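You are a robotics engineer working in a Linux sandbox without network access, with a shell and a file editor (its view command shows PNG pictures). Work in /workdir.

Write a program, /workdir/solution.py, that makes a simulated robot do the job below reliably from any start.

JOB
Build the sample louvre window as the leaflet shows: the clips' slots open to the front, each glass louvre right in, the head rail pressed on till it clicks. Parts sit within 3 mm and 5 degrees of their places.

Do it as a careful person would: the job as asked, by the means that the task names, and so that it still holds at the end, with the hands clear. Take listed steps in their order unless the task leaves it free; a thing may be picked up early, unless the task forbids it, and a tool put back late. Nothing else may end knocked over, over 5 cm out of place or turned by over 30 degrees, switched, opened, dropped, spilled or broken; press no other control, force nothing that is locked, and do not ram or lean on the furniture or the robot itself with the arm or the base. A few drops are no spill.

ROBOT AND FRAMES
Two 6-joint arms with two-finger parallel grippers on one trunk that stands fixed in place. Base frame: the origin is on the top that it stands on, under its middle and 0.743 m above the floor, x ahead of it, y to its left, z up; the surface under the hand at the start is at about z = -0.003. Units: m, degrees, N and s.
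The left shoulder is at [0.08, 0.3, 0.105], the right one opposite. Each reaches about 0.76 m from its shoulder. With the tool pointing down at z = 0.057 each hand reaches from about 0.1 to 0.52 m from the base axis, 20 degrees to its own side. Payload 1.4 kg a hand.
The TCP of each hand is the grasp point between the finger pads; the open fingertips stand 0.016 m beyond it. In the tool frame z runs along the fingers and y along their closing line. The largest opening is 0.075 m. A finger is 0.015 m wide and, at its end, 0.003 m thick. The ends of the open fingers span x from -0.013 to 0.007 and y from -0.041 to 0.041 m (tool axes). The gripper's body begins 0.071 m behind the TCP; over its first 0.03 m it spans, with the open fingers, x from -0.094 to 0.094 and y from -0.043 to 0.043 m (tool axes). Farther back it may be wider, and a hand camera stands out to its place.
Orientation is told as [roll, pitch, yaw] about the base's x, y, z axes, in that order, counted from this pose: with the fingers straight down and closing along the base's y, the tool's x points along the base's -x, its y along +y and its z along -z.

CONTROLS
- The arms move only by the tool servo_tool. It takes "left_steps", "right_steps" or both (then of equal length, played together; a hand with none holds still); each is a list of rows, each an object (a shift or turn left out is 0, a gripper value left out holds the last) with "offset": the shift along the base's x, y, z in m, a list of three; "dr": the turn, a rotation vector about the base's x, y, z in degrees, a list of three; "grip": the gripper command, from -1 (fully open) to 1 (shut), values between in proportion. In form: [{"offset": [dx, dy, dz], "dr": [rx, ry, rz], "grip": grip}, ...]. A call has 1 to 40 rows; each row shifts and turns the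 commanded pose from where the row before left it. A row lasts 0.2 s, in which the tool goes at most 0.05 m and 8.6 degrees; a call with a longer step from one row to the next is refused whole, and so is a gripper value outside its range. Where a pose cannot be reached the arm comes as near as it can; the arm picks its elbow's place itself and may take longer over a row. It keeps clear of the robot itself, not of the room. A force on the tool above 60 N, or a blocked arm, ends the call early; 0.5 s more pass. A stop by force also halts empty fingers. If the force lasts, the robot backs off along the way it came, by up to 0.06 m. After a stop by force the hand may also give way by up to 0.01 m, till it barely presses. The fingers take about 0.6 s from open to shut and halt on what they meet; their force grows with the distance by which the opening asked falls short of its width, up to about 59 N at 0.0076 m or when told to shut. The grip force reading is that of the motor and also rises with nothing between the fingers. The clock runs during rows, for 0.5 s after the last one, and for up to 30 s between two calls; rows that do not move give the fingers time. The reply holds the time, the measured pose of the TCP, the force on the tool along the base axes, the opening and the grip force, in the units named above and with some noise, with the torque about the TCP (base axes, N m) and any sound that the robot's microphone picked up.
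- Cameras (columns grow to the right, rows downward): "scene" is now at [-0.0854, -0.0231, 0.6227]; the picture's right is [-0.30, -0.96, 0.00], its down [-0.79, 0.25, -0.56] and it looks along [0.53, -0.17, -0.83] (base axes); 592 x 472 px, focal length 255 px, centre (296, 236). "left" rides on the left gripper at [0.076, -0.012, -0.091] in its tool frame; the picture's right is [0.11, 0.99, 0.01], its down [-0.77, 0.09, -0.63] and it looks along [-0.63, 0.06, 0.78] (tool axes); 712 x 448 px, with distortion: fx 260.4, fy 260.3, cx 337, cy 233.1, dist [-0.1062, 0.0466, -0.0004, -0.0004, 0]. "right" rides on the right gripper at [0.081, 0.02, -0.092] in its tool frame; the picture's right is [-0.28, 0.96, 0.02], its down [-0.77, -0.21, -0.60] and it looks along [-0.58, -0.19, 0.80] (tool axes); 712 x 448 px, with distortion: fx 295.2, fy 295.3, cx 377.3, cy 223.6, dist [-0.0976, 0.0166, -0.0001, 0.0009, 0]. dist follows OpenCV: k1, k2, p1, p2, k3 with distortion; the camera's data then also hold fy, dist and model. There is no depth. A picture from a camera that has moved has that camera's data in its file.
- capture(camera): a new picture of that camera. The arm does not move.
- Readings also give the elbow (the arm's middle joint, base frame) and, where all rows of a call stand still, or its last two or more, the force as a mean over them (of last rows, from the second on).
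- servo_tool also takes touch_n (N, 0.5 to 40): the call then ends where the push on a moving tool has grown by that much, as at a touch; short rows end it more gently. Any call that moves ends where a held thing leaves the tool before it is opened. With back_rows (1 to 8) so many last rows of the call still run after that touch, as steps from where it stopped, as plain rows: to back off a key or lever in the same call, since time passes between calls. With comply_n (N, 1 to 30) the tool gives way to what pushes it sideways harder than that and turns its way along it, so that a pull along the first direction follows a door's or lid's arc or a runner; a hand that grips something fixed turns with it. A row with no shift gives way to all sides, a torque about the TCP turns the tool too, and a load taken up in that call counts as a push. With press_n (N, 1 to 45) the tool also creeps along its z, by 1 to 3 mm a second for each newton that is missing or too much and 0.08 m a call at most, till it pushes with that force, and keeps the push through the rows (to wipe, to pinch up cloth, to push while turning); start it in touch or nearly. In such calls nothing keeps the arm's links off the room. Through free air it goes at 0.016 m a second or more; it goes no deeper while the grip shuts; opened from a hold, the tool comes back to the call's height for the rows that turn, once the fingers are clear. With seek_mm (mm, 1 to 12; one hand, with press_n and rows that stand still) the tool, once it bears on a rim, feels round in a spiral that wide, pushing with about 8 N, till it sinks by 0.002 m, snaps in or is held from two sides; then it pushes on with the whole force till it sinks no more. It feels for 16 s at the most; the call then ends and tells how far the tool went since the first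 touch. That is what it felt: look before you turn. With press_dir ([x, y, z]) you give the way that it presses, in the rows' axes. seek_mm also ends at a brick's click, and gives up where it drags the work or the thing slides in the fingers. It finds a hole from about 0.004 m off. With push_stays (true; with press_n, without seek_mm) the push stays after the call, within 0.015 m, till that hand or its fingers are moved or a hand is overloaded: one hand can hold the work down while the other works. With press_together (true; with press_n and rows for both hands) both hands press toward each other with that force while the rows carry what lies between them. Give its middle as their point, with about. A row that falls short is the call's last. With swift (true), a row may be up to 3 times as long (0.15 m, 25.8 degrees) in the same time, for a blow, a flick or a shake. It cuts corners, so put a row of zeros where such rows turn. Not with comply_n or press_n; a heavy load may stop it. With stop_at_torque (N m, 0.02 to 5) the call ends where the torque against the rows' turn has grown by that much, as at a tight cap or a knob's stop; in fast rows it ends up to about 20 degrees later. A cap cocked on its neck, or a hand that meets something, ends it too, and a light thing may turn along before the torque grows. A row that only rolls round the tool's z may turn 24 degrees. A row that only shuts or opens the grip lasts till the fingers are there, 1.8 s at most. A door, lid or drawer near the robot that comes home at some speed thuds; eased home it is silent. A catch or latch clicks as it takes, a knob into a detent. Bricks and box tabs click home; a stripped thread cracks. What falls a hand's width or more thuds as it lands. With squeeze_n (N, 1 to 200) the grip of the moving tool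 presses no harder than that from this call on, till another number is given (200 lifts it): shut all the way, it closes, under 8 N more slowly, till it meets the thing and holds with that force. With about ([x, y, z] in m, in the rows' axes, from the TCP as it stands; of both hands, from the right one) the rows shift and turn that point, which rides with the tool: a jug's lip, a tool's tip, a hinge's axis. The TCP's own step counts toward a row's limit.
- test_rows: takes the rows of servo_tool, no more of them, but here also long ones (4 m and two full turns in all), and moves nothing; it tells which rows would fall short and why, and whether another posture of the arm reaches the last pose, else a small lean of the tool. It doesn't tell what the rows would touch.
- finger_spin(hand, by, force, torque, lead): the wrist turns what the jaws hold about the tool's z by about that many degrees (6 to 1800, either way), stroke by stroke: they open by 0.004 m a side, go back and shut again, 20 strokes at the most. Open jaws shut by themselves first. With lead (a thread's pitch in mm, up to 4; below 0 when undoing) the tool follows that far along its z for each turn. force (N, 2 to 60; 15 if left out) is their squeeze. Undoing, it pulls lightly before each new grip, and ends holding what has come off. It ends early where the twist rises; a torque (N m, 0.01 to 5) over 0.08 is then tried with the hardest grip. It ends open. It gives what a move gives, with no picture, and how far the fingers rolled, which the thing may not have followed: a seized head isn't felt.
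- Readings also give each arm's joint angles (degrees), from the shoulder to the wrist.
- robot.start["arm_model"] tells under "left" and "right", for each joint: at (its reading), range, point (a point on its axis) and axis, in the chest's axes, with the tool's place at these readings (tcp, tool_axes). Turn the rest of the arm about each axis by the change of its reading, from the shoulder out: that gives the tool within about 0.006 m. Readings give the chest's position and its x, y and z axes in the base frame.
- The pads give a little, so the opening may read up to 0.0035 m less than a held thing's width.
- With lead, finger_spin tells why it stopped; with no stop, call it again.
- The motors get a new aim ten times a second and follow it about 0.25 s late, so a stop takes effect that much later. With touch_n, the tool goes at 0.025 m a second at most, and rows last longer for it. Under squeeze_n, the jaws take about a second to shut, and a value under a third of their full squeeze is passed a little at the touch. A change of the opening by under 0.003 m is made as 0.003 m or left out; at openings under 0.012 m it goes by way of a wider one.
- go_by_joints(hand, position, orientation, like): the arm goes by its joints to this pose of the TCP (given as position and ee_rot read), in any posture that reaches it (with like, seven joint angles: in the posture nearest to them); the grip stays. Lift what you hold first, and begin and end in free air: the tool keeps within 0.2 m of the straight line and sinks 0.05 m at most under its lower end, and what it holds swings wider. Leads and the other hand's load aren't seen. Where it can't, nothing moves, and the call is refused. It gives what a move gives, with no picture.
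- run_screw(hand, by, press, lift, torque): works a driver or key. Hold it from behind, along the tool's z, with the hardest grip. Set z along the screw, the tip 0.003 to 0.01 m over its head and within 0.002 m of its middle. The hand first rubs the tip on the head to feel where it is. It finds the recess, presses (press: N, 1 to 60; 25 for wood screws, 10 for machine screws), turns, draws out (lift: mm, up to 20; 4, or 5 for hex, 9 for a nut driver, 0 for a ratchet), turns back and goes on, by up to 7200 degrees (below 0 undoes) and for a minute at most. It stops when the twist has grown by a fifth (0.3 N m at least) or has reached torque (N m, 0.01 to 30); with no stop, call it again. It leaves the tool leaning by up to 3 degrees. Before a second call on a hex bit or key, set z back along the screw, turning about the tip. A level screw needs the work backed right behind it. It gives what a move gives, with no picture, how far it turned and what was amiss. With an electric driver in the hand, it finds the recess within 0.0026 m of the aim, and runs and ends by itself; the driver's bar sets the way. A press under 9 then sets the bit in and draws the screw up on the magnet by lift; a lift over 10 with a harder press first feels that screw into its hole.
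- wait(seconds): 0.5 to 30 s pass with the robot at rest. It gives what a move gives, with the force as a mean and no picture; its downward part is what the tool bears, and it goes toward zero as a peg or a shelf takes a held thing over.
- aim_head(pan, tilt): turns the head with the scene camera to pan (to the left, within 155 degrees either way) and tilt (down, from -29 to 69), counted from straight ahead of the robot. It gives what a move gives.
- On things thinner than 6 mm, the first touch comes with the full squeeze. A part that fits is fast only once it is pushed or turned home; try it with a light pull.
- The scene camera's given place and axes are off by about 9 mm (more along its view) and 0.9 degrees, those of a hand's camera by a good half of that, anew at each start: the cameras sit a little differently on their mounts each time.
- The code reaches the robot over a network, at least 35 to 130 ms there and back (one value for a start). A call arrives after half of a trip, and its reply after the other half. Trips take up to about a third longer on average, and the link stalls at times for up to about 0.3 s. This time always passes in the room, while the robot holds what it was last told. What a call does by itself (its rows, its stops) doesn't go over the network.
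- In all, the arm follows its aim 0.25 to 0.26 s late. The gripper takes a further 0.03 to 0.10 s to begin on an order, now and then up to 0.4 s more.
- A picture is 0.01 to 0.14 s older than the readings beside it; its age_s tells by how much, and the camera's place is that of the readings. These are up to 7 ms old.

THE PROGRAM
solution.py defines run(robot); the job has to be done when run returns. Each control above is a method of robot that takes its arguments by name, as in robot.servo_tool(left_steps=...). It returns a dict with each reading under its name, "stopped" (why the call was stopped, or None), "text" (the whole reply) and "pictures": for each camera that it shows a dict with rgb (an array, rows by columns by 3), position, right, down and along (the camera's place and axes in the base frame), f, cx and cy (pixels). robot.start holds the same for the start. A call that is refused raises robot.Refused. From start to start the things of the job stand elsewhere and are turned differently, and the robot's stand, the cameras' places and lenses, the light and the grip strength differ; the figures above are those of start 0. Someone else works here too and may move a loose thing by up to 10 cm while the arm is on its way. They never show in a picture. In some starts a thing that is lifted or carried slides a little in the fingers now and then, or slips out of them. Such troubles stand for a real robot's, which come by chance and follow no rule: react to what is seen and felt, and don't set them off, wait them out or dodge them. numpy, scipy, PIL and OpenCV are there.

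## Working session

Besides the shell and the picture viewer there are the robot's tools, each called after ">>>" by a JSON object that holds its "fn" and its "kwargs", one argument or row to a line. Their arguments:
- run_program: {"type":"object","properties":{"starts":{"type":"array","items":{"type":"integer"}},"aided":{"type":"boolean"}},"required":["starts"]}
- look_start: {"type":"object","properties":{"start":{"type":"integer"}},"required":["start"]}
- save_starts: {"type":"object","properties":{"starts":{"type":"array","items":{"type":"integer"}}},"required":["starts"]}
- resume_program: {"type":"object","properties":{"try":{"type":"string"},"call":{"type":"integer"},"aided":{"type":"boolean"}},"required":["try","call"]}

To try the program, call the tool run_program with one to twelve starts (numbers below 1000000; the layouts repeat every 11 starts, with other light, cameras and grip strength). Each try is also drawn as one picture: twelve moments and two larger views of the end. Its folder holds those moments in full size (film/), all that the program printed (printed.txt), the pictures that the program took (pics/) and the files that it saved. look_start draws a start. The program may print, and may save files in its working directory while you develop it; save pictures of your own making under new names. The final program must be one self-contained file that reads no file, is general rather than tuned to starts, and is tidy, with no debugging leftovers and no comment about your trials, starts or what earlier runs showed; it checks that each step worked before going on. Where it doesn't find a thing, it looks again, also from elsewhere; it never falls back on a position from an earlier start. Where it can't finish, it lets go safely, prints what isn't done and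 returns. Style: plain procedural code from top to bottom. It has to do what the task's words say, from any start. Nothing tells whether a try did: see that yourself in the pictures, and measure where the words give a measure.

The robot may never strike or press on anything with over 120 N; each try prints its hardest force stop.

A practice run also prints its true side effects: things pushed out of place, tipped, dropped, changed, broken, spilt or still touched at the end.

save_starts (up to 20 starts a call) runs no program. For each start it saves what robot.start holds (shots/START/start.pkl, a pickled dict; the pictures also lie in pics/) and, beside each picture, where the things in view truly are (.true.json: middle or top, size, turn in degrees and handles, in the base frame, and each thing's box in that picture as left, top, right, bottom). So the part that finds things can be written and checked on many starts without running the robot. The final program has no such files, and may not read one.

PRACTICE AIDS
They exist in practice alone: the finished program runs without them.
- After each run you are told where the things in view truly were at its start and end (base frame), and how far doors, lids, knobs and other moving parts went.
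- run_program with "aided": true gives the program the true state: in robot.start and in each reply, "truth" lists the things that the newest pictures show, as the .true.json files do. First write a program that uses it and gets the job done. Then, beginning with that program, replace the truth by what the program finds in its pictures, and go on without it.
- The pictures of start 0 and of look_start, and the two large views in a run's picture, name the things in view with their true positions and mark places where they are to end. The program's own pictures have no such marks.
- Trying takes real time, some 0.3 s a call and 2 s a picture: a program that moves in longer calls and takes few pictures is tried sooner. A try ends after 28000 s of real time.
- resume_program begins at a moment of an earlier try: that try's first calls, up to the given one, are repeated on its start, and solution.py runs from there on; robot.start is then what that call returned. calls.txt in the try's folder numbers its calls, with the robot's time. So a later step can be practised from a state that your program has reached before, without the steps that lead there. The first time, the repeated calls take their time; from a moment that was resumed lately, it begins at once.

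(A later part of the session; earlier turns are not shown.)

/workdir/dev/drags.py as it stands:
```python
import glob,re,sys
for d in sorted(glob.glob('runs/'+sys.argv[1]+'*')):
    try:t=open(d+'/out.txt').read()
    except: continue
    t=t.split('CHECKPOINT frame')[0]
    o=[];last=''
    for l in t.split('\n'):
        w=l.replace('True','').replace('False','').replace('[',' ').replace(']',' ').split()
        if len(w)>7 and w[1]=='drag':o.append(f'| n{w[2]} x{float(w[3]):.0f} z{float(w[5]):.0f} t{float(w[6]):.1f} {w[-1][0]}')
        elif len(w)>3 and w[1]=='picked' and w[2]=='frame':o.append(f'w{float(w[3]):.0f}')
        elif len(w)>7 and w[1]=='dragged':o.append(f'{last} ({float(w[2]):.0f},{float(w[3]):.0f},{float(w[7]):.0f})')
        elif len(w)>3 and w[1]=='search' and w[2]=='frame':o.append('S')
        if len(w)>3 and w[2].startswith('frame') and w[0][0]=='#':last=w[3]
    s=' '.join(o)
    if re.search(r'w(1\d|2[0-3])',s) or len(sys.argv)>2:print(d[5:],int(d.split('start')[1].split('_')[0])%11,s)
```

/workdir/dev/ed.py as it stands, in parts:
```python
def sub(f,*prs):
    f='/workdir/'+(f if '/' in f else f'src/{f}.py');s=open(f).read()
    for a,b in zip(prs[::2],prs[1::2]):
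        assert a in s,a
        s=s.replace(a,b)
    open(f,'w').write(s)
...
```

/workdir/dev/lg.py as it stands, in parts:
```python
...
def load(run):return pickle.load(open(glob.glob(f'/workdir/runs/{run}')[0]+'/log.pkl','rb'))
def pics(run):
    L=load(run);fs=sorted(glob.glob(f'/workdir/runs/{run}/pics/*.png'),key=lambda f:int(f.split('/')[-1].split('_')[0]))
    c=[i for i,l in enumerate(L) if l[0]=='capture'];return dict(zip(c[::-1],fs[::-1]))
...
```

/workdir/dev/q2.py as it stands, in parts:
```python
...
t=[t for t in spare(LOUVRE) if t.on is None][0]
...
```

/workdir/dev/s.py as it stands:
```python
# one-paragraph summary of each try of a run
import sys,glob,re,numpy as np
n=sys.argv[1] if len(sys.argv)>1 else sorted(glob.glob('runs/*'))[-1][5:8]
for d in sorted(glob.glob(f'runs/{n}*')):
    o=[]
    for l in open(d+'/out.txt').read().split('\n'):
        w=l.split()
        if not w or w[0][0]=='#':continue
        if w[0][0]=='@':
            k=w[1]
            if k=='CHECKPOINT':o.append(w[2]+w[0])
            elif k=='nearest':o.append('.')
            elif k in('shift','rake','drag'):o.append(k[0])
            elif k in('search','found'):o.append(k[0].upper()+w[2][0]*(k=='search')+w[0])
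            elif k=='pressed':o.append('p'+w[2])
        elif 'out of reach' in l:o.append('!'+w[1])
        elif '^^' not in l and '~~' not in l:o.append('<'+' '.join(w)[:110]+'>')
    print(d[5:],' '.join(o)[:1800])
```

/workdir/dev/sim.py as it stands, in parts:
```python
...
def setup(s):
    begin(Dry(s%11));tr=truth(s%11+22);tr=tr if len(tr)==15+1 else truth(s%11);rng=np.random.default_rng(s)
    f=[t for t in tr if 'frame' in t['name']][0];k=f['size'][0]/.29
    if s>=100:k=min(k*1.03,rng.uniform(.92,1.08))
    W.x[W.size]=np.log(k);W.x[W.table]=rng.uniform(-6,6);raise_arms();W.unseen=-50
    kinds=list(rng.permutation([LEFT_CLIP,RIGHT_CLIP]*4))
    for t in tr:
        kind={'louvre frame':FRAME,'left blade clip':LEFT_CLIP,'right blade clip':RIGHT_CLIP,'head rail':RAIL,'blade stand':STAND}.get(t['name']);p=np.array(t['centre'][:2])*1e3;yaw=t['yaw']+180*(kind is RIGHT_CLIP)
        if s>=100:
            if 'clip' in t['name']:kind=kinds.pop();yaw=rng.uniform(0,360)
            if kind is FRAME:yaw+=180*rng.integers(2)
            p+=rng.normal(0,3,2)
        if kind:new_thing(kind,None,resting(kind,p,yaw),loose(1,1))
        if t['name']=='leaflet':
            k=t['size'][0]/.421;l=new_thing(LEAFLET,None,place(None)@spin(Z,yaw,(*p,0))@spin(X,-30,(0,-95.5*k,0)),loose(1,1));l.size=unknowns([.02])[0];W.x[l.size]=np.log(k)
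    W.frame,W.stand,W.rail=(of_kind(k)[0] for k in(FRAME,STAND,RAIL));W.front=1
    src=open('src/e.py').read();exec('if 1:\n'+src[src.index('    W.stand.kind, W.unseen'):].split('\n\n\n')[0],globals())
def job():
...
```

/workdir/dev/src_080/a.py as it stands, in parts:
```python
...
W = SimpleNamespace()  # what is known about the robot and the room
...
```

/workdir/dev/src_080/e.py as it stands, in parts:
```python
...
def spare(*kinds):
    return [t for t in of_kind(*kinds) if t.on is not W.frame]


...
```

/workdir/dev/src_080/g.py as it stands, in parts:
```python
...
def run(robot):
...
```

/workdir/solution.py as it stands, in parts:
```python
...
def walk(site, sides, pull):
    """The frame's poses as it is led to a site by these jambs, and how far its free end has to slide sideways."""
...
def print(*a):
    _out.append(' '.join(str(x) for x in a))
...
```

>>> {"fn": "run_program", "kwargs": {
  "starts": [150,151,152,153,154,155,156,157,158,159,160]
}}

```text
start 150: the program ran to its end; ended at 1099 s after 585 calls; force stops 0; side effects: none; picture: runs/080_start150/film.png
truly, at the start (base frame, m): louvre frame middle [0.442, -0.13, 0.108], turned -134.0 degrees; left blade clip middle [0.526, -0.267, 0.021], turned 68.0 degrees; right blade clip middle [0.267, -0.16, 0.021], turned 174.0 degrees; glass louvre middle [0.308, 0.221, 0.046], turned 141.0 degrees; left blade clip middle [0.657, -0.392, 0.021], turned 129.0 degrees; right blade clip middle [0.548, -0.378, 0.021], turned -124.0 degrees; glass louvre middle [0.282, 0.189, 0.046], turned 141.0 degrees; left blade clip middle [0.348, -0.082, 0.021], turned -56.0 degrees; right blade clip middle [0.598, -0.311, 0.021], turned -42.0 degrees; glass louvre middle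 [0.256, 0.158, 0.046], turned 141.0 degrees; left blade clip middle [0.265, 0.017, 0.021], turned -48.0 degrees; right blade clip middle [0.174, -0.023, 0.021], turned 135.0 degrees; glass louvre middle [0.231, 0.126, 0.046], turned 141.0 degrees; head rail middle [0.71, -0.16, 0.013], turned 177.0 degrees; blade stand middle [0.269, 0.174, 0.014], turned 141.0 degrees; leaflet middle [0.415, -0.509, 0.128], turned 133.0 degrees
truly, at the end (base frame, m): louvre frame middle [0.335, -0.149, 0.108], turned -150.0 degrees; left blade clip middle [0.431, -0.094, 0.184], turned -150.0 degrees; right blade clip middle [0.239, -0.205, 0.056], turned -151.0 degrees; glass louvre middle [0.328, -0.136, 0.19], turned -150.0 degrees; left blade clip middle [0.431, -0.094, 0.098], turned -150.0 degrees; right blade clip middle [0.239, -0.205, 0.141], turned -150.0 degrees; glass louvre middle [0.327, -0.136, 0.147], turned -150.0 degrees; left blade clip middle [0.431, -0.094, 0.056], turned -150.0 degrees; right blade clip middle [0.239, -0.205, 0.184], turned -151.0 degrees; glass louvre middle [0.328, -0.135, 0.104], turned -150.0 degrees; left blade clip middle [0.431, -0.094, 0.141], turned -149.0 degrees; right blade clip middle [0.239, -0.205, 0.098], turned -150.0 degrees; glass louvre middle [0.328, -0.136, 0.061], turned -150.0 degrees; head rail middle [0.335, -0.149, 0.221], turned -150.0 degrees; blade stand middle [0.269, 0.173, 0.014], turned 141.0 degrees; leaflet middle [0.415, -0.509, 0.128], turned 133.0 degrees

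start 151: the program ran to its end; ended at 1158 s after 598 calls; force stops 0; side effects: none; picture: runs/080_start151/film.png
truly, at the start (base frame, m): louvre frame middle [0.423, -0.032, 0.093], turned -107.0 degrees; left blade clip middle [0.493, -0.299, 0.016], turned 116.0 degrees; right blade clip middle [0.112, -0.078, 0.016], turned 112.0 degrees; glass louvre middle [0.257, 0.225, 0.038], turned 126.0 degrees; left blade clip middle [0.336, 0.094, 0.016], turned -19.0 degrees; right blade clip middle [0.575, -0.398, 0.016], turned -39.0 degrees; glass louvre middle [0.228, 0.204, 0.038], turned 126.0 degrees; left blade clip middle [0.129, 0.109, 0.016], turned -28.0 degrees; right blade clip middle [0.176, -0.123, 0.016], turned -159.0 degrees; glass louvre middle [0.198, 0.183, 0.038], turned 126.0 degrees; left blade clip middle [0.612, -0.275, 0.016], turned 152.0 degrees; right blade clip middle [0.523, -0.243, 0.016], turned -29.0 degrees; glass louvre middle [0.169, 0.162, 0.038], turned 126.0 degrees; head rail middle [0.712, -0.199, 0.009], turned 121.0 degrees; blade stand middle [0.213, 0.194, 0.009], turned 126.0 degrees; leaflet middle [0.449, -0.53, 0.122], turned 142.0 degrees
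truly, at the end (base frame, m): louvre frame middle [0.384, -0.141, 0.093], turned -154.0 degrees; left blade clip middle [0.473, -0.099, 0.122], turned -154.0 degrees; right blade clip middle [0.297, -0.183, 0.084], turned -155.0 degrees; glass louvre middle [0.379, -0.128, 0.052], turned -154.0 degrees; left blade clip middle [0.473, -0.099, 0.16], turned -154.0 degrees; right blade clip middle [0.297, -0.183, 0.16], turned -156.0 degrees; glass louvre middle [0.379, -0.129, 0.089], turned -154.0 degrees; left blade clip middle [0.473, -0.099, 0.084], turned -154.0 degrees; right blade clip middle [0.297, -0.183, 0.046], turned -155.0 degrees; glass louvre middle [0.379, -0.128, 0.127], turned -154.0 degrees; left blade clip middle [0.473, -0.098, 0.046], turned -154.0 degrees; right blade clip middle [0.297, -0.183, 0.122], turned -155.0 degrees; glass louvre middle [0.379, -0.128, 0.165], turned -154.0 degrees; head rail middle [0.384, -0.141, 0.192], turned 25.0 degrees; blade stand middle [0.213, 0.194, 0.009], turned 126.0 degrees; leaflet middle [0.449, -0.53, 0.122], turned 142.0 degrees

start 152: the program ran to its end; ended at 1272 s after 641 calls; force stops 0; side effects: none; picture: runs/080_start152/film.png
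truly, at the start (base frame, m): louvre frame middle [0.399, -0.141, 0.087], turned 71.0 degrees; left blade clip middle [0.586, -0.157, 0.012], turned 168.0 degrees; right blade clip middle [0.209, -0.006, 0.012], turned 146.0 degrees; glass louvre middle [0.274, 0.23, 0.034], turned 144.0 degrees; left blade clip middle [0.149, 0.048, 0.012], turned 148.0 degrees; right blade clip middle [0.772, -0.285, 0.012], turned 159.0 degrees; glass louvre middle [0.253, 0.201, 0.034], turned 144.0 degrees; left blade clip middle [0.224, -0.122, 0.012], turned 132.0 degrees; right blade clip middle [0.672, -0.31, 0.012], turned 130.0 degrees; glass louvre middle [0.232, 0.173, 0.034], turned 144.0 degrees; left blade clip middle [0.325, -0.032, 0.012], turned 135.0 degrees; right blade clip middle [0.556, -0.361, 0.012], turned 145.0 degrees; glass louvre middle [0.212, 0.144, 0.034], turned 144.0 degrees; head rail middle [0.711, -0.089, 0.006], turned 158.0 degrees; leaflet middle [0.453, -0.487, 0.123], turned 143.0 degrees; blade stand middle [0.243, 0.187, 0.006], turned 144.0 degrees
truly, at the end (base frame, m): louvre frame middle [0.367, -0.14, 0.087], turned -148.0 degrees; left blade clip middle [0.448, -0.09, 0.152], turned -148.0 degrees; right blade clip middle [0.286, -0.191, 0.079], turned -149.0 degrees; glass louvre middle [0.36, -0.128, 0.157], turned -148.0 degrees; left blade clip middle [0.448, -0.091, 0.115], turned -147.0 degrees; right blade clip middle [0.286, -0.19, 0.152], turned -148.0 degrees; glass louvre middle [0.359, -0.13, 0.121], turned -149.0 degrees; left blade clip middle [0.449, -0.091, 0.042], turned -148.0 degrees; right blade clip middle [0.286, -0.191, 0.115], turned -149.0 degrees; glass louvre middle [0.361, -0.129, 0.047], turned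 -148.0 degrees; left blade clip middle [0.448, -0.09, 0.079], turned -148.0 degrees; right blade clip middle [0.286, -0.191, 0.042], turned -149.0 degrees; glass louvre middle [0.36, -0.129, 0.084], turned -148.0 degrees; head rail middle [0.367, -0.14, 0.184], turned 32.0 degrees; blade stand middle [0.242, 0.187, 0.006], turned 144.0 degrees; leaflet middle [0.453, -0.487, 0.123], turned 143.0 degrees

start 153: the program ran to its end; ended at 1520 s after 757 calls; force stops 0; side effects: none; picture: runs/080_start153/film.png
truly, at the start (base frame, m): louvre frame middle [0.426, -0.134, 0.099], turned 63.0 degrees; left blade clip middle [0.666, -0.35, 0.016], turned -27.0 degrees; right blade clip middle [0.703, -0.272, 0.016], turned -43.0 degrees; glass louvre middle [0.374, 0.205, 0.039], turned 157.0 degrees; left blade clip middle [0.243, 0.011, 0.016], turned -24.0 degrees; right blade clip middle [0.178, 0.122, 0.016], turned 0.0 degrees; glass louvre middle [0.359, 0.169, 0.039], turned 157.0 degrees; left blade clip middle [0.064, -0.09, 0.016], turned 166.0 degrees; right blade clip middle [0.626, -0.221, 0.016], turned 28.0 degrees; glass louvre middle [0.343, 0.133, 0.039], turned 157.0 degrees; left blade clip middle [0.249, -0.111, 0.016], turned -171.0 degrees; right blade clip middle [0.565, -0.303, 0.016], turned 152.0 degrees; glass louvre middle [0.328, 0.097, 0.039], turned 157.0 degrees; head rail middle [0.751, -0.153, 0.008], turned 112.0 degrees; blade stand middle [0.351, 0.151, 0.009], turned 157.0 degrees; leaflet middle [0.568, -0.527, 0.127], turned 134.0 degrees
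truly, at the end (base frame, m): louvre frame middle [0.336, -0.141, 0.099], turned -152.0 degrees; left blade clip middle [0.429, -0.092, 0.171], turned -151.0 degrees; right blade clip middle [0.243, -0.192, 0.171], turned -154.0 degrees; glass louvre middle [0.329, -0.128, 0.177], turned -152.0 degrees; left blade clip middle [0.43, -0.092, 0.13], turned -152.0 degrees; right blade clip middle [0.243, -0.192, 0.089], turned -152.0 degrees; glass louvre middle [0.33, -0.128, 0.136], turned -152.0 degrees; left blade clip middle [0.43, -0.092, 0.089], turned -152.0 degrees; right blade clip middle [0.242, -0.192, 0.13], turned -153.0 degrees; glass louvre middle [0.33, -0.128, 0.095], turned -152.0 degrees; left blade clip middle [0.429, -0.092, 0.049], turned -151.0 degrees; right blade clip middle [0.242, -0.192, 0.049], turned -152.0 degrees; glass louvre middle [0.328, -0.129, 0.054], turned -152.0 degrees; head rail middle [0.336, -0.141, 0.206], turned 28.0 degrees; blade stand middle [0.351, 0.151, 0.009], turned 157.0 degrees

start 154: the program ran to its end; ended at 1119 s after 590 calls; force stops 0; side effects: none; picture: runs/080_start154/film.png
truly, at the start (base frame, m): louvre frame middle [0.324, -0.162, 0.094], turned -155.0 degrees; left blade clip middle [0.518, -0.406, 0.016], turned -76.0 degrees; right blade clip middle [0.069, -0.081, 0.016], turned 124.0 degrees; glass louvre middle [0.33, 0.125, 0.038], turned 129.0 degrees; left blade clip middle [0.12, -0.133, 0.016], turned 130.0 degrees; right blade clip middle [0.395, -0.431, 0.016], turned -87.0 degrees; glass louvre middle [0.301, 0.102, 0.038], turned 129.0 degrees; left blade clip middle [0.107, 0.095, 0.016], turned -42.0 degrees; right blade clip middle [0.165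, -0.047, 0.016], turned -6.0 degrees; glass louvre middle [0.273, 0.079, 0.038], turned 129.0 degrees; left blade clip middle [0.415, -0.51, 0.016], turned 135.0 degrees; right blade clip middle [0.367, -0.327, 0.016], turned 93.0 degrees; glass louvre middle [0.245, 0.056, 0.038], turned 129.0 degrees; head rail middle [0.605, -0.337, 0.009], turned 111.0 degrees; blade stand middle [0.287, 0.09, 0.009], turned 129.0 degrees; leaflet middle [0.264, -0.601, 0.129], turned 128.0 degrees
truly, at the end (base frame, m): louvre frame middle [0.363, -0.119, 0.094], turned -153.0 degrees; left blade clip middle [0.452, -0.074, 0.161], turned -153.0 degrees; right blade clip middle [0.275, -0.165, 0.085], turned -153.0 degrees; glass louvre middle [0.358, -0.106, 0.052], turned -153.0 degrees; left blade clip middle [0.452, -0.074, 0.123], turned -153.0 degrees; right blade clip middle [0.275, -0.165, 0.161], turned -154.0 degrees; glass louvre middle [0.358, -0.106, 0.09], turned -153.0 degrees; left blade clip middle [0.452, -0.074, 0.085], turned -153.0 degrees; right blade clip middle [0.275, -0.165, 0.123], turned -153.0 degrees; glass louvre middle [0.358, -0.106, 0.128], turned -153.0 degrees; left blade clip middle [0.452, -0.074, 0.046], turned -153.0 degrees; right blade clip middle [0.275, -0.165, 0.046], turned -153.0 degrees; glass louvre middle [0.358, -0.106, 0.167], turned -153.0 degrees; head rail middle [0.363, -0.119, 0.194], turned -153.0 degrees; blade stand middle [0.287, 0.09, 0.009], turned 129.0 degrees; leaflet middle [0.264, -0.601, 0.129], turned 128.0 degrees

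start 155: the program ran to its end; ended at 1166 s after 609 calls; force stops 0; side effects: none; picture: runs/080_start155/film.png
truly, at the start (base frame, m): louvre frame middle [0.349, -0.213, 0.093], turned 141.0 degrees; left blade clip middle [0.62, -0.27, 0.017], turned 45.0 degrees; right blade clip middle [0.699, -0.33, 0.017], turned -64.0 degrees; glass louvre middle [0.239, 0.205, 0.039], turned 141.0 degrees; left blade clip middle [0.352, 0.044, 0.017], turned -70.0 degrees; right blade clip middle [0.211, 0.011, 0.017], turned 125.0 degrees; glass louvre middle [0.217, 0.177, 0.039], turned 141.0 degrees; left blade clip middle [0.541, -0.288, 0.017], turned -176.0 degrees; right blade clip middle [0.205, -0.112, 0.017], turned 156.0 degrees; glass louvre middle [0.195, 0.15, 0.039], turned 141.0 degrees; left blade clip middle [0.105, -0.019, 0.017], turned 157.0 degrees; right blade clip middle [0.627, -0.396, 0.017], turned 139.0 degrees; glass louvre middle [0.173, 0.122, 0.039], turned 141.0 degrees; head rail middle [0.737, -0.149, 0.01], turned -73.0 degrees; blade stand middle [0.206, 0.163, 0.011], turned 141.0 degrees; leaflet middle [0.493, -0.552, 0.142], turned 141.0 degrees
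truly, at the end (base frame, m): louvre frame middle [0.358, -0.122, 0.093], turned -148.0 degrees; left blade clip middle [0.439, -0.071, 0.158], turned -146.0 degrees; right blade clip middle [0.277, -0.173, 0.158], turned -149.0 degrees; glass louvre middle [0.352, -0.11, 0.089], turned -148.0 degrees; left blade clip middle [0.439, -0.071, 0.121], turned -148.0 degrees; right blade clip middle [0.277, -0.173, 0.121], turned -149.0 degrees; glass louvre middle [0.351, -0.11, 0.052], turned -148.0 degrees; left blade clip middle [0.439, -0.071, 0.047], turned -147.0 degrees; right blade clip middle [0.277, -0.173, 0.084], turned -148.0 degrees; glass louvre middle [0.351, -0.111, 0.126], turned -148.0 degrees; left blade clip middle [0.44, -0.071, 0.084], turned -148.0 degrees; right blade clip middle [0.277, -0.173, 0.047], turned -148.0 degrees; glass louvre middle [0.351, -0.11, 0.163], turned -148.0 degrees; head rail middle [0.358, -0.122, 0.19], turned -148.0 degrees; blade stand middle [0.206, 0.163, 0.011], turned 141.0 degrees; leaflet middle [0.493, -0.552, 0.142], turned 141.0 degrees

start 156: the program ran to its end; ended at 1056 s after 582 calls; force stops 0; side effects: none; picture: runs/080_start156/film.png
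truly, at the start (base frame, m): louvre frame middle [0.31, -0.101, 0.092], turned -129.0 degrees; left blade clip middle [0.571, -0.282, 0.017], turned 13.0 degrees; right blade clip middle [0.197, 0.025, 0.017], turned -53.0 degrees; glass louvre middle [0.305, 0.206, 0.038], turned 124.0 degrees; left blade clip middle [0.63, -0.231, 0.017], turned 149.0 degrees; right blade clip middle [0.568, -0.392, 0.017], turned 120.0 degrees; glass louvre middle [0.276, 0.186, 0.038], turned 124.0 degrees; left blade clip middle [0.073, 0.11, 0.017], turned 137.0 degrees; right blade clip middle [0.452, -0.237, 0.017], turned -34.0 degrees; glass louvre middle [0.247, 0.167, 0.038], turned 124.0 degrees; left blade clip middle [0.094, -0.119, 0.017], turned -121.0 degrees; right blade clip middle [0.128, 0.022, 0.017], turned 159.0 degrees; glass louvre middle [0.218, 0.147, 0.038], turned 124.0 degrees; head rail middle [0.647, -0.128, 0.01], turned 154.0 degrees; blade stand middle [0.262, 0.177, 0.01], turned 124.0 degrees; leaflet middle [0.524, -0.554, 0.121], turned 150.0 degrees
truly, at the end (base frame, m): louvre frame middle [0.329, -0.118, 0.092], turned -146.0 degrees; left blade clip middle [0.409, -0.066, 0.156], turned -145.0 degrees; right blade clip middle [0.25, -0.171, 0.12], turned -146.0 degrees; glass louvre middle [0.321, -0.108, 0.162], turned 34.0 degrees; right blade clip middle [0.25, -0.172, 0.046], turned -146.0 degrees; glass louvre middle [0.321, -0.108, 0.125], turned 34.0 degrees; left blade clip middle [0.408, -0.066, 0.083], turned -146.0 degrees; right blade clip middle [0.25, -0.172, 0.156], turned -147.0 degrees; glass louvre middle [0.321, -0.108, 0.088], turned 34.0 degrees; left blade clip middle [0.408, -0.066, 0.046], turned -146.0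 degrees; right blade clip middle [0.25, -0.172, 0.083], turned -146.0 degrees; glass louvre middle [0.322, -0.108, 0.051], turned 34.0 degrees; head rail middle [0.329, -0.118, 0.188], turned -146.0 degrees; blade stand middle [0.262, 0.176, 0.01], turned 124.0 degrees; leaflet middle [0.524, -0.554, 0.121], turned 150.0 degrees

start 157: the program ran to its end; ended at 1544 s after 755 calls; force stops 0; side effects: none; picture: runs/080_start157/film.png
truly, at the start (base frame, m): louvre frame middle [0.484, -0.154, 0.101], turned 48.0 degrees; left blade clip middle [0.679, -0.245, 0.013], turned 29.0 degrees; right blade clip middle [0.696, -0.39, 0.013], turned 84.0 degrees; glass louvre middle [0.367, 0.176, 0.038], turned 149.0 degrees; left blade clip middle [0.363, -0.044, 0.013], turned -173.0 degrees; right blade clip middle [0.603, -0.192, 0.013], turned -36.0 degrees; glass louvre middle [0.346, 0.141, 0.038], turned 149.0 degrees; left blade clip middle [0.115, -0.09, 0.013], turned 148.0 degrees; right blade clip middle [0.225, -0.051, 0.013], turned 123.0 degrees; glass louvre middle [0.324, 0.106, 0.038], turned 149.0 degrees; left blade clip middle [0.166, 0.038, 0.013], turned 21.0 degrees; right blade clip middle [0.567, -0.297, 0.013], turned 10.0 degrees; glass louvre middle [0.303, 0.071, 0.038], turned 149.0 degrees; head rail middle [0.743, -0.197, 0.006], turned 145.0 degrees; blade stand middle [0.335, 0.123, 0.006], turned 149.0 degrees; leaflet middle [0.531, -0.508, 0.116], turned 156.0 degrees
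truly, at the end (base frame, m): louvre frame middle [0.324, -0.148, 0.101], turned -150.0 degrees; left blade clip middle [0.42, -0.093, 0.177], turned -149.0 degrees; right blade clip middle [0.227, -0.204, 0.177], turned -150.0 degrees; glass louvre middle [0.316, -0.135, 0.183], turned 30.0 degrees; right blade clip middle [0.227, -0.204, 0.134], turned -150.0 degrees; glass louvre middle [0.317, -0.134, 0.14], turned 30.0 degrees; left blade clip middle [0.421, -0.093, 0.091], turned -150.0 degrees; right blade clip middle [0.227, -0.204, 0.091], turned -150.0 degrees; glass louvre middle [0.317, -0.134, 0.097], turned 30.0 degrees; left blade clip middle [0.421, -0.093, 0.134], turned -150.0 degrees; right blade clip middle [0.227, -0.204, 0.048], turned -150.0 degrees; glass louvre middle [0.317, -0.134, 0.054], turned 30.0 degrees; head rail middle [0.324, -0.148, 0.214], turned -150.0 degrees; blade stand middle [0.335, 0.123, 0.006], turned 149.0 degrees; leaflet middle [0.531, -0.508, 0.116], turned 156.0 degrees

start 158: the program ran to its end; ended at 1124 s after 592 calls; force stops 0; side effects: none; picture: runs/080_start158/film.png
truly, at the start (base frame, m): louvre frame middle [0.426, -0.136, 0.106], turned -148.0 degrees; left blade clip middle [0.116, -0.092, 0.02], turned -83.0 degrees; right blade clip middle [0.424, -0.289, 0.02], turned 97.0 degrees; glass louvre middle [0.33, 0.216, 0.045], turned 124.0 degrees; left blade clip middle [0.198, 0.036, 0.02], turned -73.0 degrees; right blade clip middle [0.489, -0.412, 0.02], turned -38.0 degrees; glass louvre middle [0.297, 0.193, 0.045], turned 124.0 degrees; left blade clip middle [0.238, -0.051, 0.02], turned -46.0 degrees; right blade clip middle [0.584, -0.377, 0.02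], turned -58.0 degrees; glass louvre middle [0.264, 0.17, 0.045], turned 124.0 degrees; left blade clip middle [0.366, -0.002, 0.02], turned 127.0 degrees; right blade clip middle [0.544, -0.475, 0.02], turned -73.0 degrees; glass louvre middle [0.23, 0.147, 0.045], turned 124.0 degrees; head rail middle [0.661, -0.315, 0.012], turned 97.0 degrees; blade stand middle [0.28, 0.181, 0.013], turned 124.0 degrees; leaflet middle [0.378, -0.553, 0.131], turned 125.0 degrees
truly, at the end (base frame, m): louvre frame middle [0.349, -0.165, 0.106], turned -155.0 degrees; left blade clip middle [0.449, -0.119, 0.096], turned -155.0 degrees; right blade clip middle [0.25, -0.212, 0.054], turned -155.0 degrees; glass louvre middle [0.342, -0.152, 0.187], turned -155.0 degrees; left blade clip middle [0.448, -0.12, 0.054], turned -155.0 degrees; right blade clip middle [0.25, -0.212, 0.096], turned -156.0 degrees; glass louvre middle [0.344, -0.15, 0.144], turned -155.0 degrees; left blade clip middle [0.449, -0.119, 0.139], turned -155.0 degrees; right blade clip middle [0.25, -0.212, 0.181], turned -155.0 degrees; glass louvre middle [0.344, -0.151, 0.102], turned -155.0 degrees; left blade clip middle [0.449, -0.12, 0.181], turned -153.0 degrees; right blade clip middle [0.25, -0.211, 0.139], turned -155.0 degrees; glass louvre middle [0.343, -0.151, 0.06], turned -155.0 degrees; head rail middle [0.349, -0.165, 0.217], turned 25.0 degrees; blade stand middle [0.28, 0.181, 0.013], turned 124.0 degrees; leaflet middle [0.378, -0.553, 0.131], turned 125.0 degrees

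start 159: the program ran to its end; ended at 1150 s after 598 calls; force stops 0; side effects: none; picture: runs/080_start159/film.png
truly, at the start (base frame, m): louvre frame middle [0.34, -0.15, 0.085], turned 165.0 degrees; left blade clip middle [0.572, -0.242, 0.009], turned 176.0 degrees; right blade clip middle [0.659, -0.22, 0.009], turned -13.0 degrees; glass louvre middle [0.339, 0.203, 0.031], turned 130.0 degrees; left blade clip middle [0.189, 0.036, 0.009], turned 6.0 degrees; right blade clip middle [0.145, 0.106, 0.009], turned 147.0 degrees; glass louvre middle [0.312, 0.18, 0.031], turned 130.0 degrees; left blade clip middle [0.677, -0.297, 0.009], turned -71.0 degrees; right blade clip middle [0.514, -0.371, 0.009], turned -67.0 degrees; glass louvre middle [0.285, 0.157, 0.031], turned 130.0 degrees; left blade clip middle [0.122, -0.087, 0.009], turned -59.0 degrees; right blade clip middle [0.133, -0.028, 0.009], turned 90.0 degrees; glass louvre middle [0.258, 0.135, 0.031], turned 130.0 degrees; head rail middle [0.682, -0.065, 0.003], turned 153.0 degrees; blade stand middle [0.298, 0.169, 0.003], turned 130.0 degrees; leaflet middle [0.446, -0.549, 0.118], turned 143.0 degrees
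truly, at the end (base frame, m): louvre frame middle [0.347, -0.144, 0.085], turned -149.0 degrees; left blade clip middle [0.43, -0.094, 0.076], turned -149.0 degrees; right blade clip middle [0.265, -0.193, 0.15], turned -150.0 degrees; glass louvre middle [0.341, -0.132, 0.155], turned -149.0 degrees; left blade clip middle [0.43, -0.094, 0.113], turned -149.0 degrees; right blade clip middle [0.264, -0.193, 0.076], turned -149.0 degrees; glass louvre middle [0.341, -0.131, 0.118], turned -149.0 degrees; left blade clip middle [0.429, -0.095, 0.15], turned -149.0 degrees; right blade clip middle [0.265, -0.193, 0.113], turned -149.0 degrees; glass louvre middle [0.341, -0.131, 0.081], turned -149.0 degrees; left blade clip middle [0.43, -0.095, 0.039], turned -149.0 degrees; right blade clip middle [0.265, -0.193, 0.039], turned -150.0 degrees; glass louvre middle [0.341, -0.132, 0.044], turned -149.0 degrees; head rail middle [0.347, -0.144, 0.182], turned 31.0 degrees; blade stand middle [0.298, 0.169, 0.003], turned 130.0 degrees; leaflet middle [0.446, -0.549, 0.118], turned 143.0 degrees

start 160: the program ran to its end; ended at 1131 s after 594 calls; force stops 0; side effects: none; picture: runs/080_start160/film.png
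truly, at the start (base frame, m): louvre frame middle [0.376, -0.173, 0.092], turned -161.0 degrees; left blade clip middle [0.561, -0.319, 0.013], turned 125.0 degrees; right blade clip middle [0.23, -0.11, 0.013], turned 132.0 degrees; glass louvre middle [0.323, 0.215, 0.036], turned 136.0 degrees; left blade clip middle [0.145, -0.129, 0.013], turned -83.0 degrees; right blade clip middle [0.488, -0.472, 0.013], turned 99.0 degrees; glass louvre middle [0.297, 0.188, 0.036], turned 136.0 degrees; left blade clip middle [0.127, -0.046, 0.013], turned -104.0 degrees; right blade clip middle [0.623, -0.405, 0.013], turned -46.0 degrees; glass louvre middle [0.271, 0.161, 0.036], turned 136.0 degrees; left blade clip middle [0.223, 0.024, 0.013], turned 152.0 degrees; right blade clip middle [0.479, -0.405, 0.013], turned -46.0 degrees; glass louvre middle [0.245, 0.135, 0.036], turned 136.0 degrees; head rail middle [0.663, -0.294, 0.006], turned 120.0 degrees; leaflet middle [0.378, -0.605, 0.124], turned 135.0 degrees; blade stand middle [0.284, 0.175, 0.006], turned 136.0 degrees
truly, at the end (base frame, m): louvre frame middle [0.352, -0.142, 0.092], turned -149.0 degrees; left blade clip middle [0.439, -0.09, 0.044], turned -149.0 degrees; right blade clip middle [0.267, -0.194, 0.083], turned -149.0 degrees; glass louvre middle [0.346, -0.129, 0.166], turned 31.0 degrees; left blade clip middle [0.439, -0.09, 0.122], turned -149.0 degrees; right blade clip middle [0.267, -0.194, 0.044], turned -149.0 degrees; glass louvre middle [0.346, -0.129, 0.127], turned 31.0 degrees; left blade clip middle [0.439, -0.09, 0.161], turned -149.0 degrees; right blade clip middle [0.267, -0.194, 0.161], turned -150.0 degrees; glass louvre middle [0.346, -0.129, 0.089], turned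 31.0 degrees; left blade clip middle [0.439, -0.09, 0.083], turned -149.0 degrees; right blade clip middle [0.267, -0.194, 0.122], turned -149.0 degrees; glass louvre middle [0.346, -0.129, 0.05], turned 31.0 degrees; head rail middle [0.352, -0.142, 0.194], turned -149.0 degrees; blade stand middle [0.284, 0.175, 0.006], turned 136.0 degrees; leaflet middle [0.378, -0.605, 0.124], turned 135.0 degrees
```

```bash
cd /workdir && python dev/s.py 080 | cut -c1-330; python dev/drags.py 080 all | cut -c1-260; grep -h "Trying\|heard\|!!" runs/080*/out.txt | sed 's/!! [0-9]*//' | sort | uniq -c | cut -c1-200
```

```text
080_start150 survey@42 s s d Sf@88 F@92 frame@93 . L0@123 Sr@126 F@130 . <!! 154 ['thud']> R0@157 . G0@185 . L1@216 s . R1@259 . G1@287 s . L2@330 s . R2@375 . G2@404 s . L3@446 s . R3@490 . G3@518 r Sh@528 F@532 . p12 <!! 576 ['snap']> p40 <The window is built.> <cpu 163 real 1813 calls 586>
080_start151 survey@44 d Sf@65 F@72 frame@73 . L0@106 . R0@136 . G0@165 s . L1@210 s . R1@255 . G1@283 s . L2@327 s . R2@371 . G2@400 s . L3@442 s . R3@487 . G3@517 r Sh@526 F@530 s Sh@533 F@539 s . p12 <!! 589 ['snap']> p8 <The window is built.> <cpu 148 real 1872 calls 599>
080_start152 survey@44 s s d Sf@96 F@103 d Sf@110 F@114 d Sf@135 F@142 frame@143 . L0@175 . R0@205 . G0@233 . <!! 260 ['thud']> L1@263 . R1@292 . G1@320 s . L2@363 s . R2@410 . G2@440 s . L3@481 r Sr@489 F@492 r Sr@500 F@506 s . R3@547 . G3@576 s . p12 <!! 632 ['snap']> p28 <The window is built.> <cpu 187 real 2125 calls 642>
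080_start153 survey@60 s d Sf@97 F@104 d Sf@131 F@138 d Sf@159 F@166 d Sf@182 F@186 frame@187 . L0@220 . R0@249 . G0@279 s . L1@325 s . R1@369 . G1@397 s . L2@439 s s . R2@495 . G2@524 s s . L3@581 r Sr@589 F@593 s s . R3@647 . G3@675 r Sh@684 F@690 s . p12 <!! 748 ['snap']> p24 <The window is built.> <cpu 245 real 2354 calls 75
080_start154 survey@37 d Sf@53 F@57 frame@58 <Trying again: the left clip or the frame is out of place> Sf@73 F@76 d Sf@101 F@105 . L0@139 . R0@169 . G0@197 . . L1@239 s . R1@282 . G1@311 s . L2@354 s . R2@397 . G2@426 s . L3@467 s . R3@508 . G3@537 . p12 <!! 581 ['snap']> p40 <The window is built.> <cpu 146 real 1965 calls 591>
080_start155 survey@55 s d Sf@91 F@98 frame@99 . L0@132 . R0@164 . G0@193 s . L1@243 . R1@271 . G1@299 s . L2@343 s . R2@386 . G2@414 s s . L3@470 s . R3@511 . G3@541 r Sh@551 F@555 s . <!! 593 ['snap']> p12 <The window is built.> <cpu 159 real 1968 calls 610>
080_start156 survey@41 d Sf@57 F@64 frame@65 s . L0@113 . R0@141 . G0@169 s . L1@215 . R1@245 . G1@274 s . L2@321 s . . R2@377 . G2@406 . L3@434 s <!! 455 ['stopped in row 5 (right hand): the held thing left the tool; the commanded pose is now the measured o> . R3@483 . G3@513 s . p12 <!! 573 ['snap']> p40 <The window is built.>
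080_start157 survey@45 s s s <!! 84 ['stopped in row 6 (right hand): the held thing left the tool; the commanded pose is now the measured on> <Trying again: the right clip slipped out of the fingers> Sf@86 F@93 Sr@93 F@101 s d Sf@135 F@142 d Sf@161 F@165 d Sf@188 F@195 d Sf@217 F@221 frame@222 . L0@252 . <!! 276 ['thud']> R0@279
080_start158 survey@44 d Sf@61 F@65 frame@66 . L0@100 . <!! 125 ['thud']> R0@128 . G0@156 s . . L1@216 s . R1@265 . G1@293 s . L2@335 s . R2@379 . G2@408 s . L3@449 s . R3@494 . G3@524 r Sh@534 F@538 . p12 <!! 583 ['snap']> p36 <The window is built.> <cpu 143 real 1959 calls 593>
080_start159 survey@40 d Sf@56 F@60 d Sf@79 F@86 frame@87 . L0@119 s . R0@163 . G0@191 . L1@223 s . R1@266 . G1@294 s . L2@337 s . R2@379 . G2@407 s . L3@449 s s . R3@504 . G3@533 s . p12 <!! 589 ['snap']> p36 <The window is built.> <cpu 157 real 1903 calls 599>
080_start160 survey@43 s d Sf@74 F@81 frame@82 . L0@112 . R0@142 . G0@174 . L1@206 . R1@234 . G1@262 s . L2@307 s . R2@352 . G2@381 s . L3@421 s Sr@424 F@428 s <Trying again: the right clip or the frame is out of place> Sf@458 F@461 . R3@497 . G3@529 r Sh@538 F@542 . p12 <!! 585 ['snap']> p40 <The window is built.> <cpu 143 real
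080_start150 7 | n25 x121 z178 t-0.2 r w32 S m0.64 (-6,-5,-0)
080_start151 8 | n25 x-107 z157 t-0.8 r w28 S m0.59 (-1,-5,-0)
080_start152 9 | n18 x104 z153 t-0.8 l w28 S m0.61 (-2,-2,-1) | n25 x-104 z153 t-0.4 r S | n25 x-104 z153 t-0.4 r w28 S m0.72 (3,0,1)
080_start153 10 | n11 x116 z148 t0.8 r w31 S m0.55 (-7,5,0) | n14 x116 z170 t-0.9 l w31 S m0.77 (-30,-14,-6) | n25 x-116 z170 t-0.4 r w31 S m0.70 (-12,10,-7) | n25 x116 z170 t-0.2 r w31 S m0.79 (4,4,-1)
080_start154 0 | n25 x108 z159 t-0.2 r w29 S m0.65 (-5,-1,0)
080_start155 1 | n25 x-105 z154 t-0.4 r w28 S m0.58 (-3,-2,-1)
080_start156 2 | n25 x-104 z152 t-0.4 r w28 S m0.63 (-4,-5,0)
080_start157 3 S | n5 x-122 z155 t0.8 r w32 S m0.68 (6,-9,-2) | n7 x122 z179 t0.9 r w32 S m0.70 (0,-7,-2) | n14 x122 z179 t-0.9 l w32 S m0.73 (-8,-7,-2) | n25 x-122 z179 t-0.4 r w32 S m0.64 (-1,-2,-0)
080_start158 4 | n25 x119 z175 t-0.2 r w32 S m0.57 (-3,-1,0)
080_start159 5 | n11 x105 z154 t-0.0 r w28 S m0.77 (-2,-2,-0) | n25 x-105 z154 t-0.4 r w28 S m0.68 (-1,-0,-0)
080_start160 6 | n25 x-110 z162 t-0.4 r w29 S m0.71 (-3,-3,1)
     11    ['snap']
      1    ['stopped in row 5 (right hand): the held thing left the tool; the commanded pose is now the measured one', 'stopped in row 5 (right hand)']
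      1    ['stopped in row 6 (right hand): the held thing left the tool; the commanded pose is now the measured one', 'stopped in row 6 (right hand)']
      4    ['thud']
      1 Trying again: the left clip or the frame is out of place
      1 Trying again: the right clip or the frame is out of place
      1 Trying again: the right clip slipped out of the fingers
```

View /workdir/runs/080_start157/film.png

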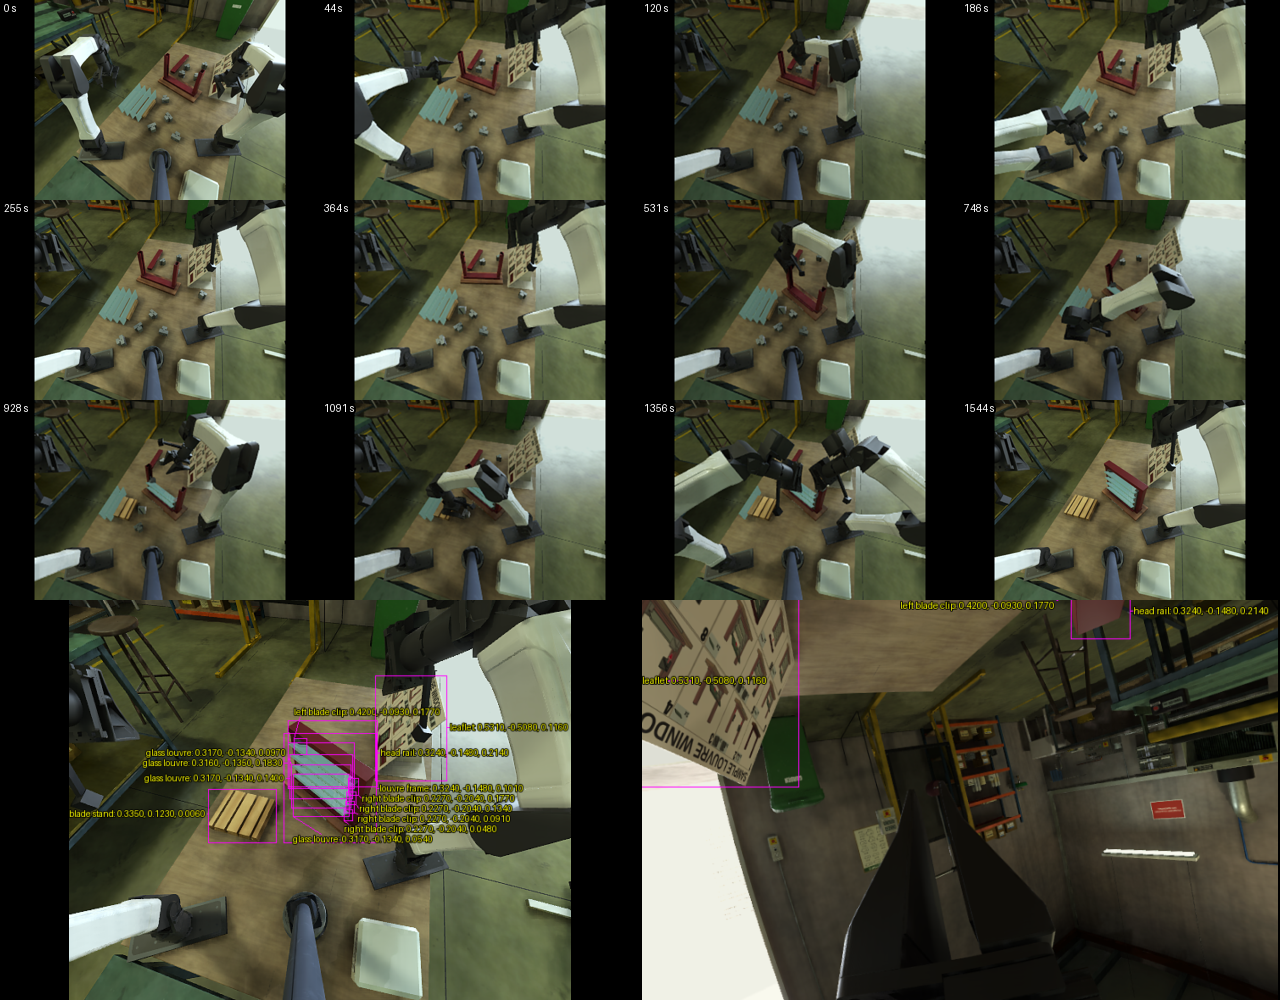

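```bash
cd /workdir && cat dev/final.sh && sh dev/final.sh && wc -l solution.py && python - <<'E'
import ast,re,builtins,tokenize
s=open('solution.py').read();t=ast.parse(s)
loads=[n.id for n in ast.walk(t) if isinstance(n,ast.Name) and isinstance(n.ctx,ast.Load)]
top=set()
for n in t.body:
    if isinstance(n,(ast.FunctionDef,ast.ClassDef)):top.add(n.name)
    elif isinstance(n,(ast.Import,ast.ImportFrom)):top|={(a.asname or a.name) for a in n.names}
    elif isinstance(n,ast.Assign):top|={x.id for tg in n.targets for x in ast.walk(tg) if isinstance(x,ast.Name)}
print('unused top',[n for n in top if n not in loads])
for f in t.body:
    if isinstance(f,ast.FunctionDef):
        st={n.id for n in ast.walk(f) if isinstance(n,ast.Name) and isinstance(n.ctx,ast.Store)}|{a.arg for a in ast.walk(f) if isinstance(a,ast.arg)}|{n.name for n in ast.walk(f) if isinstance(n,(ast.FunctionDef,ast.ExceptHandler)) and n is not f}
        ld={n.id for n in ast.walk(f) if isinstance(n,ast.Name) and isinstance(n.ctx,ast.Load)}
        u=ld-st-top-set(dir(builtins));v=st-ld-{'_',None}
        if u or v:print(f.name,'undefined',u,'unused',v)
print(re.findall(r'.*\b(?:open\(|pickle|truth|checkpoint|note\(|trace\(|# dev|sleep).*',s))
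print(*[l.strip() for l in s.split('\n') if 'print(' in l],sep='\n')
for k in tokenize.generate_tokens(open('solution.py').readline):
    if k.type==tokenize.COMMENT and '-----' not in k.string:print(k.string)
print(ast.get_docstring(t))
E
```

```text
cat src/*.py | grep -v '  # dev$' > solution.py
python -m pyflakes solution.py 2>/dev/null; python -c "import ast;ast.parse(open('/workdir/solution.py').read())"
awk 'length>120{print FILENAME": "FNR" "length}' solution.py; grep -n "note(\|trace(\|checkpoint(" solution.py; wc -l solution.py
2189 solution.py
2189 solution.py
unused top ['run']
[]
print("Trying again:", trouble)
print("Still in the %s hand, for want of a safe place: a %s." % (arm.name, held(arm).kind.name))
print("While clearing the %s hand: %s." % (arm.name, trouble))
print("The window is built.")
print("The window is not finished: %s. Parts found but not fitted: %s." % (trouble, missing))
# what is known about the robot and the room
# on a side, it tips back
# The frame's front, marked by the nose of the sill, is its -y.
# The leaflet is a board that leans back, printed with a title and four by three panels.
# Balls (x, y, z, radius) that cover each link; a finger's are (x, z, radius).
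# the long edges alone would also match a shifted thing
# close by, few edges of a jamb show
# N mm per square degree
# what each joint trails by as it moves
# louvres hide much of the frame
# it is there, but can't be made out from this grip
# a hard pinch on its corners would shoot it away
# One finger goes down beside an edge and slides up to it; that leaves the most room for the other.
# Under a light squeeze, the louvre swings into line with the fingers as they rise.
# the hand has to reach over the farther jamb
# a jamb swings round the other end
# the remainder is made up lengthwise, as far as can be
# clear of the top louvre
# eased up, it slides more lightly
# it may have twisted in the fingers, which one jamb alone doesn't show
# sideways, the seat holds it
# Drawn a little toward the shoulder, the clip comes free as the wrist yields, instead of wedging.
# Under a downward push the soft wrist yields outward, away from the near jamb's back wall.
Builds the sample louvre window: four times two clips and a louvre, then the head rail.

Lengths are in mm, angles in degrees and poses are 4 x 4 matrices. One Kalman filter holds
the errors of the arms and cameras and the poses of all things. It is fed by fitting the
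edges of box models to the pictures.
```

```bash
cd /workdir && python - <<'E'
import sys;sys.path.insert(0,'dev')
from ed import *
if 't.on is None or t.on is not W.frame' not in open('src/e.py').read():
    sub('e','if t.on is not W.frame]','if t.on is None or t.on is not W.frame]')
E
sh dev/final.sh && cat > dev/giveup.py <<'E'
import sys,numpy as np,cv2
sys.path.insert(0,'/workdir/dev');sys.path.insert(0,'/workdir');sys.dont_write_bytecode=True
import lg,solution as S
L=lg.load('080_start150');P=lg.pics('080_start150')
cap=next(i for i,c in enumerate(L) if c[0]=='capture')
class R:
    Refused=KeyError;start=L[0][2];i=0
    def servo_tool(s,**k):s.i=min(s.i+1,cap-2);return L[s.i][2]
    def aim_head(s,**k):return L[cap-1][2]
    def capture(s,camera):
        im=cv2.imread(P[cap])[:,:,::-1].copy()
        if mode:im[:,:230]=120   # stand hidden
        else:im[:]=np.random.randint(110,130,im.shape)
        return {'pictures':{camera:dict(L[cap][2]['pictures']['scene'],rgb=im)}}
for mode in (0,1):
    vars(S.W).clear();S.run(R())
E
python dev/giveup.py 2>&1 | tail
```

```text
2189 solution.py
The window is not finished: the frame, the louvres and the head rail were not all found. Parts found but not fitted: [].
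The window is not finished: the frame, the louvres and the head rail were not all found. Parts found but not fitted: ['head rail'].
```

```bash
cd /workdir && cp solution.py dev/final_081.py && rm -rf dev/src_081 && cp -r src dev/src_081 && md5sum solution.py
```

```text
8b98f2b68c6c306c38da83b86cdc007a  solution.py
```

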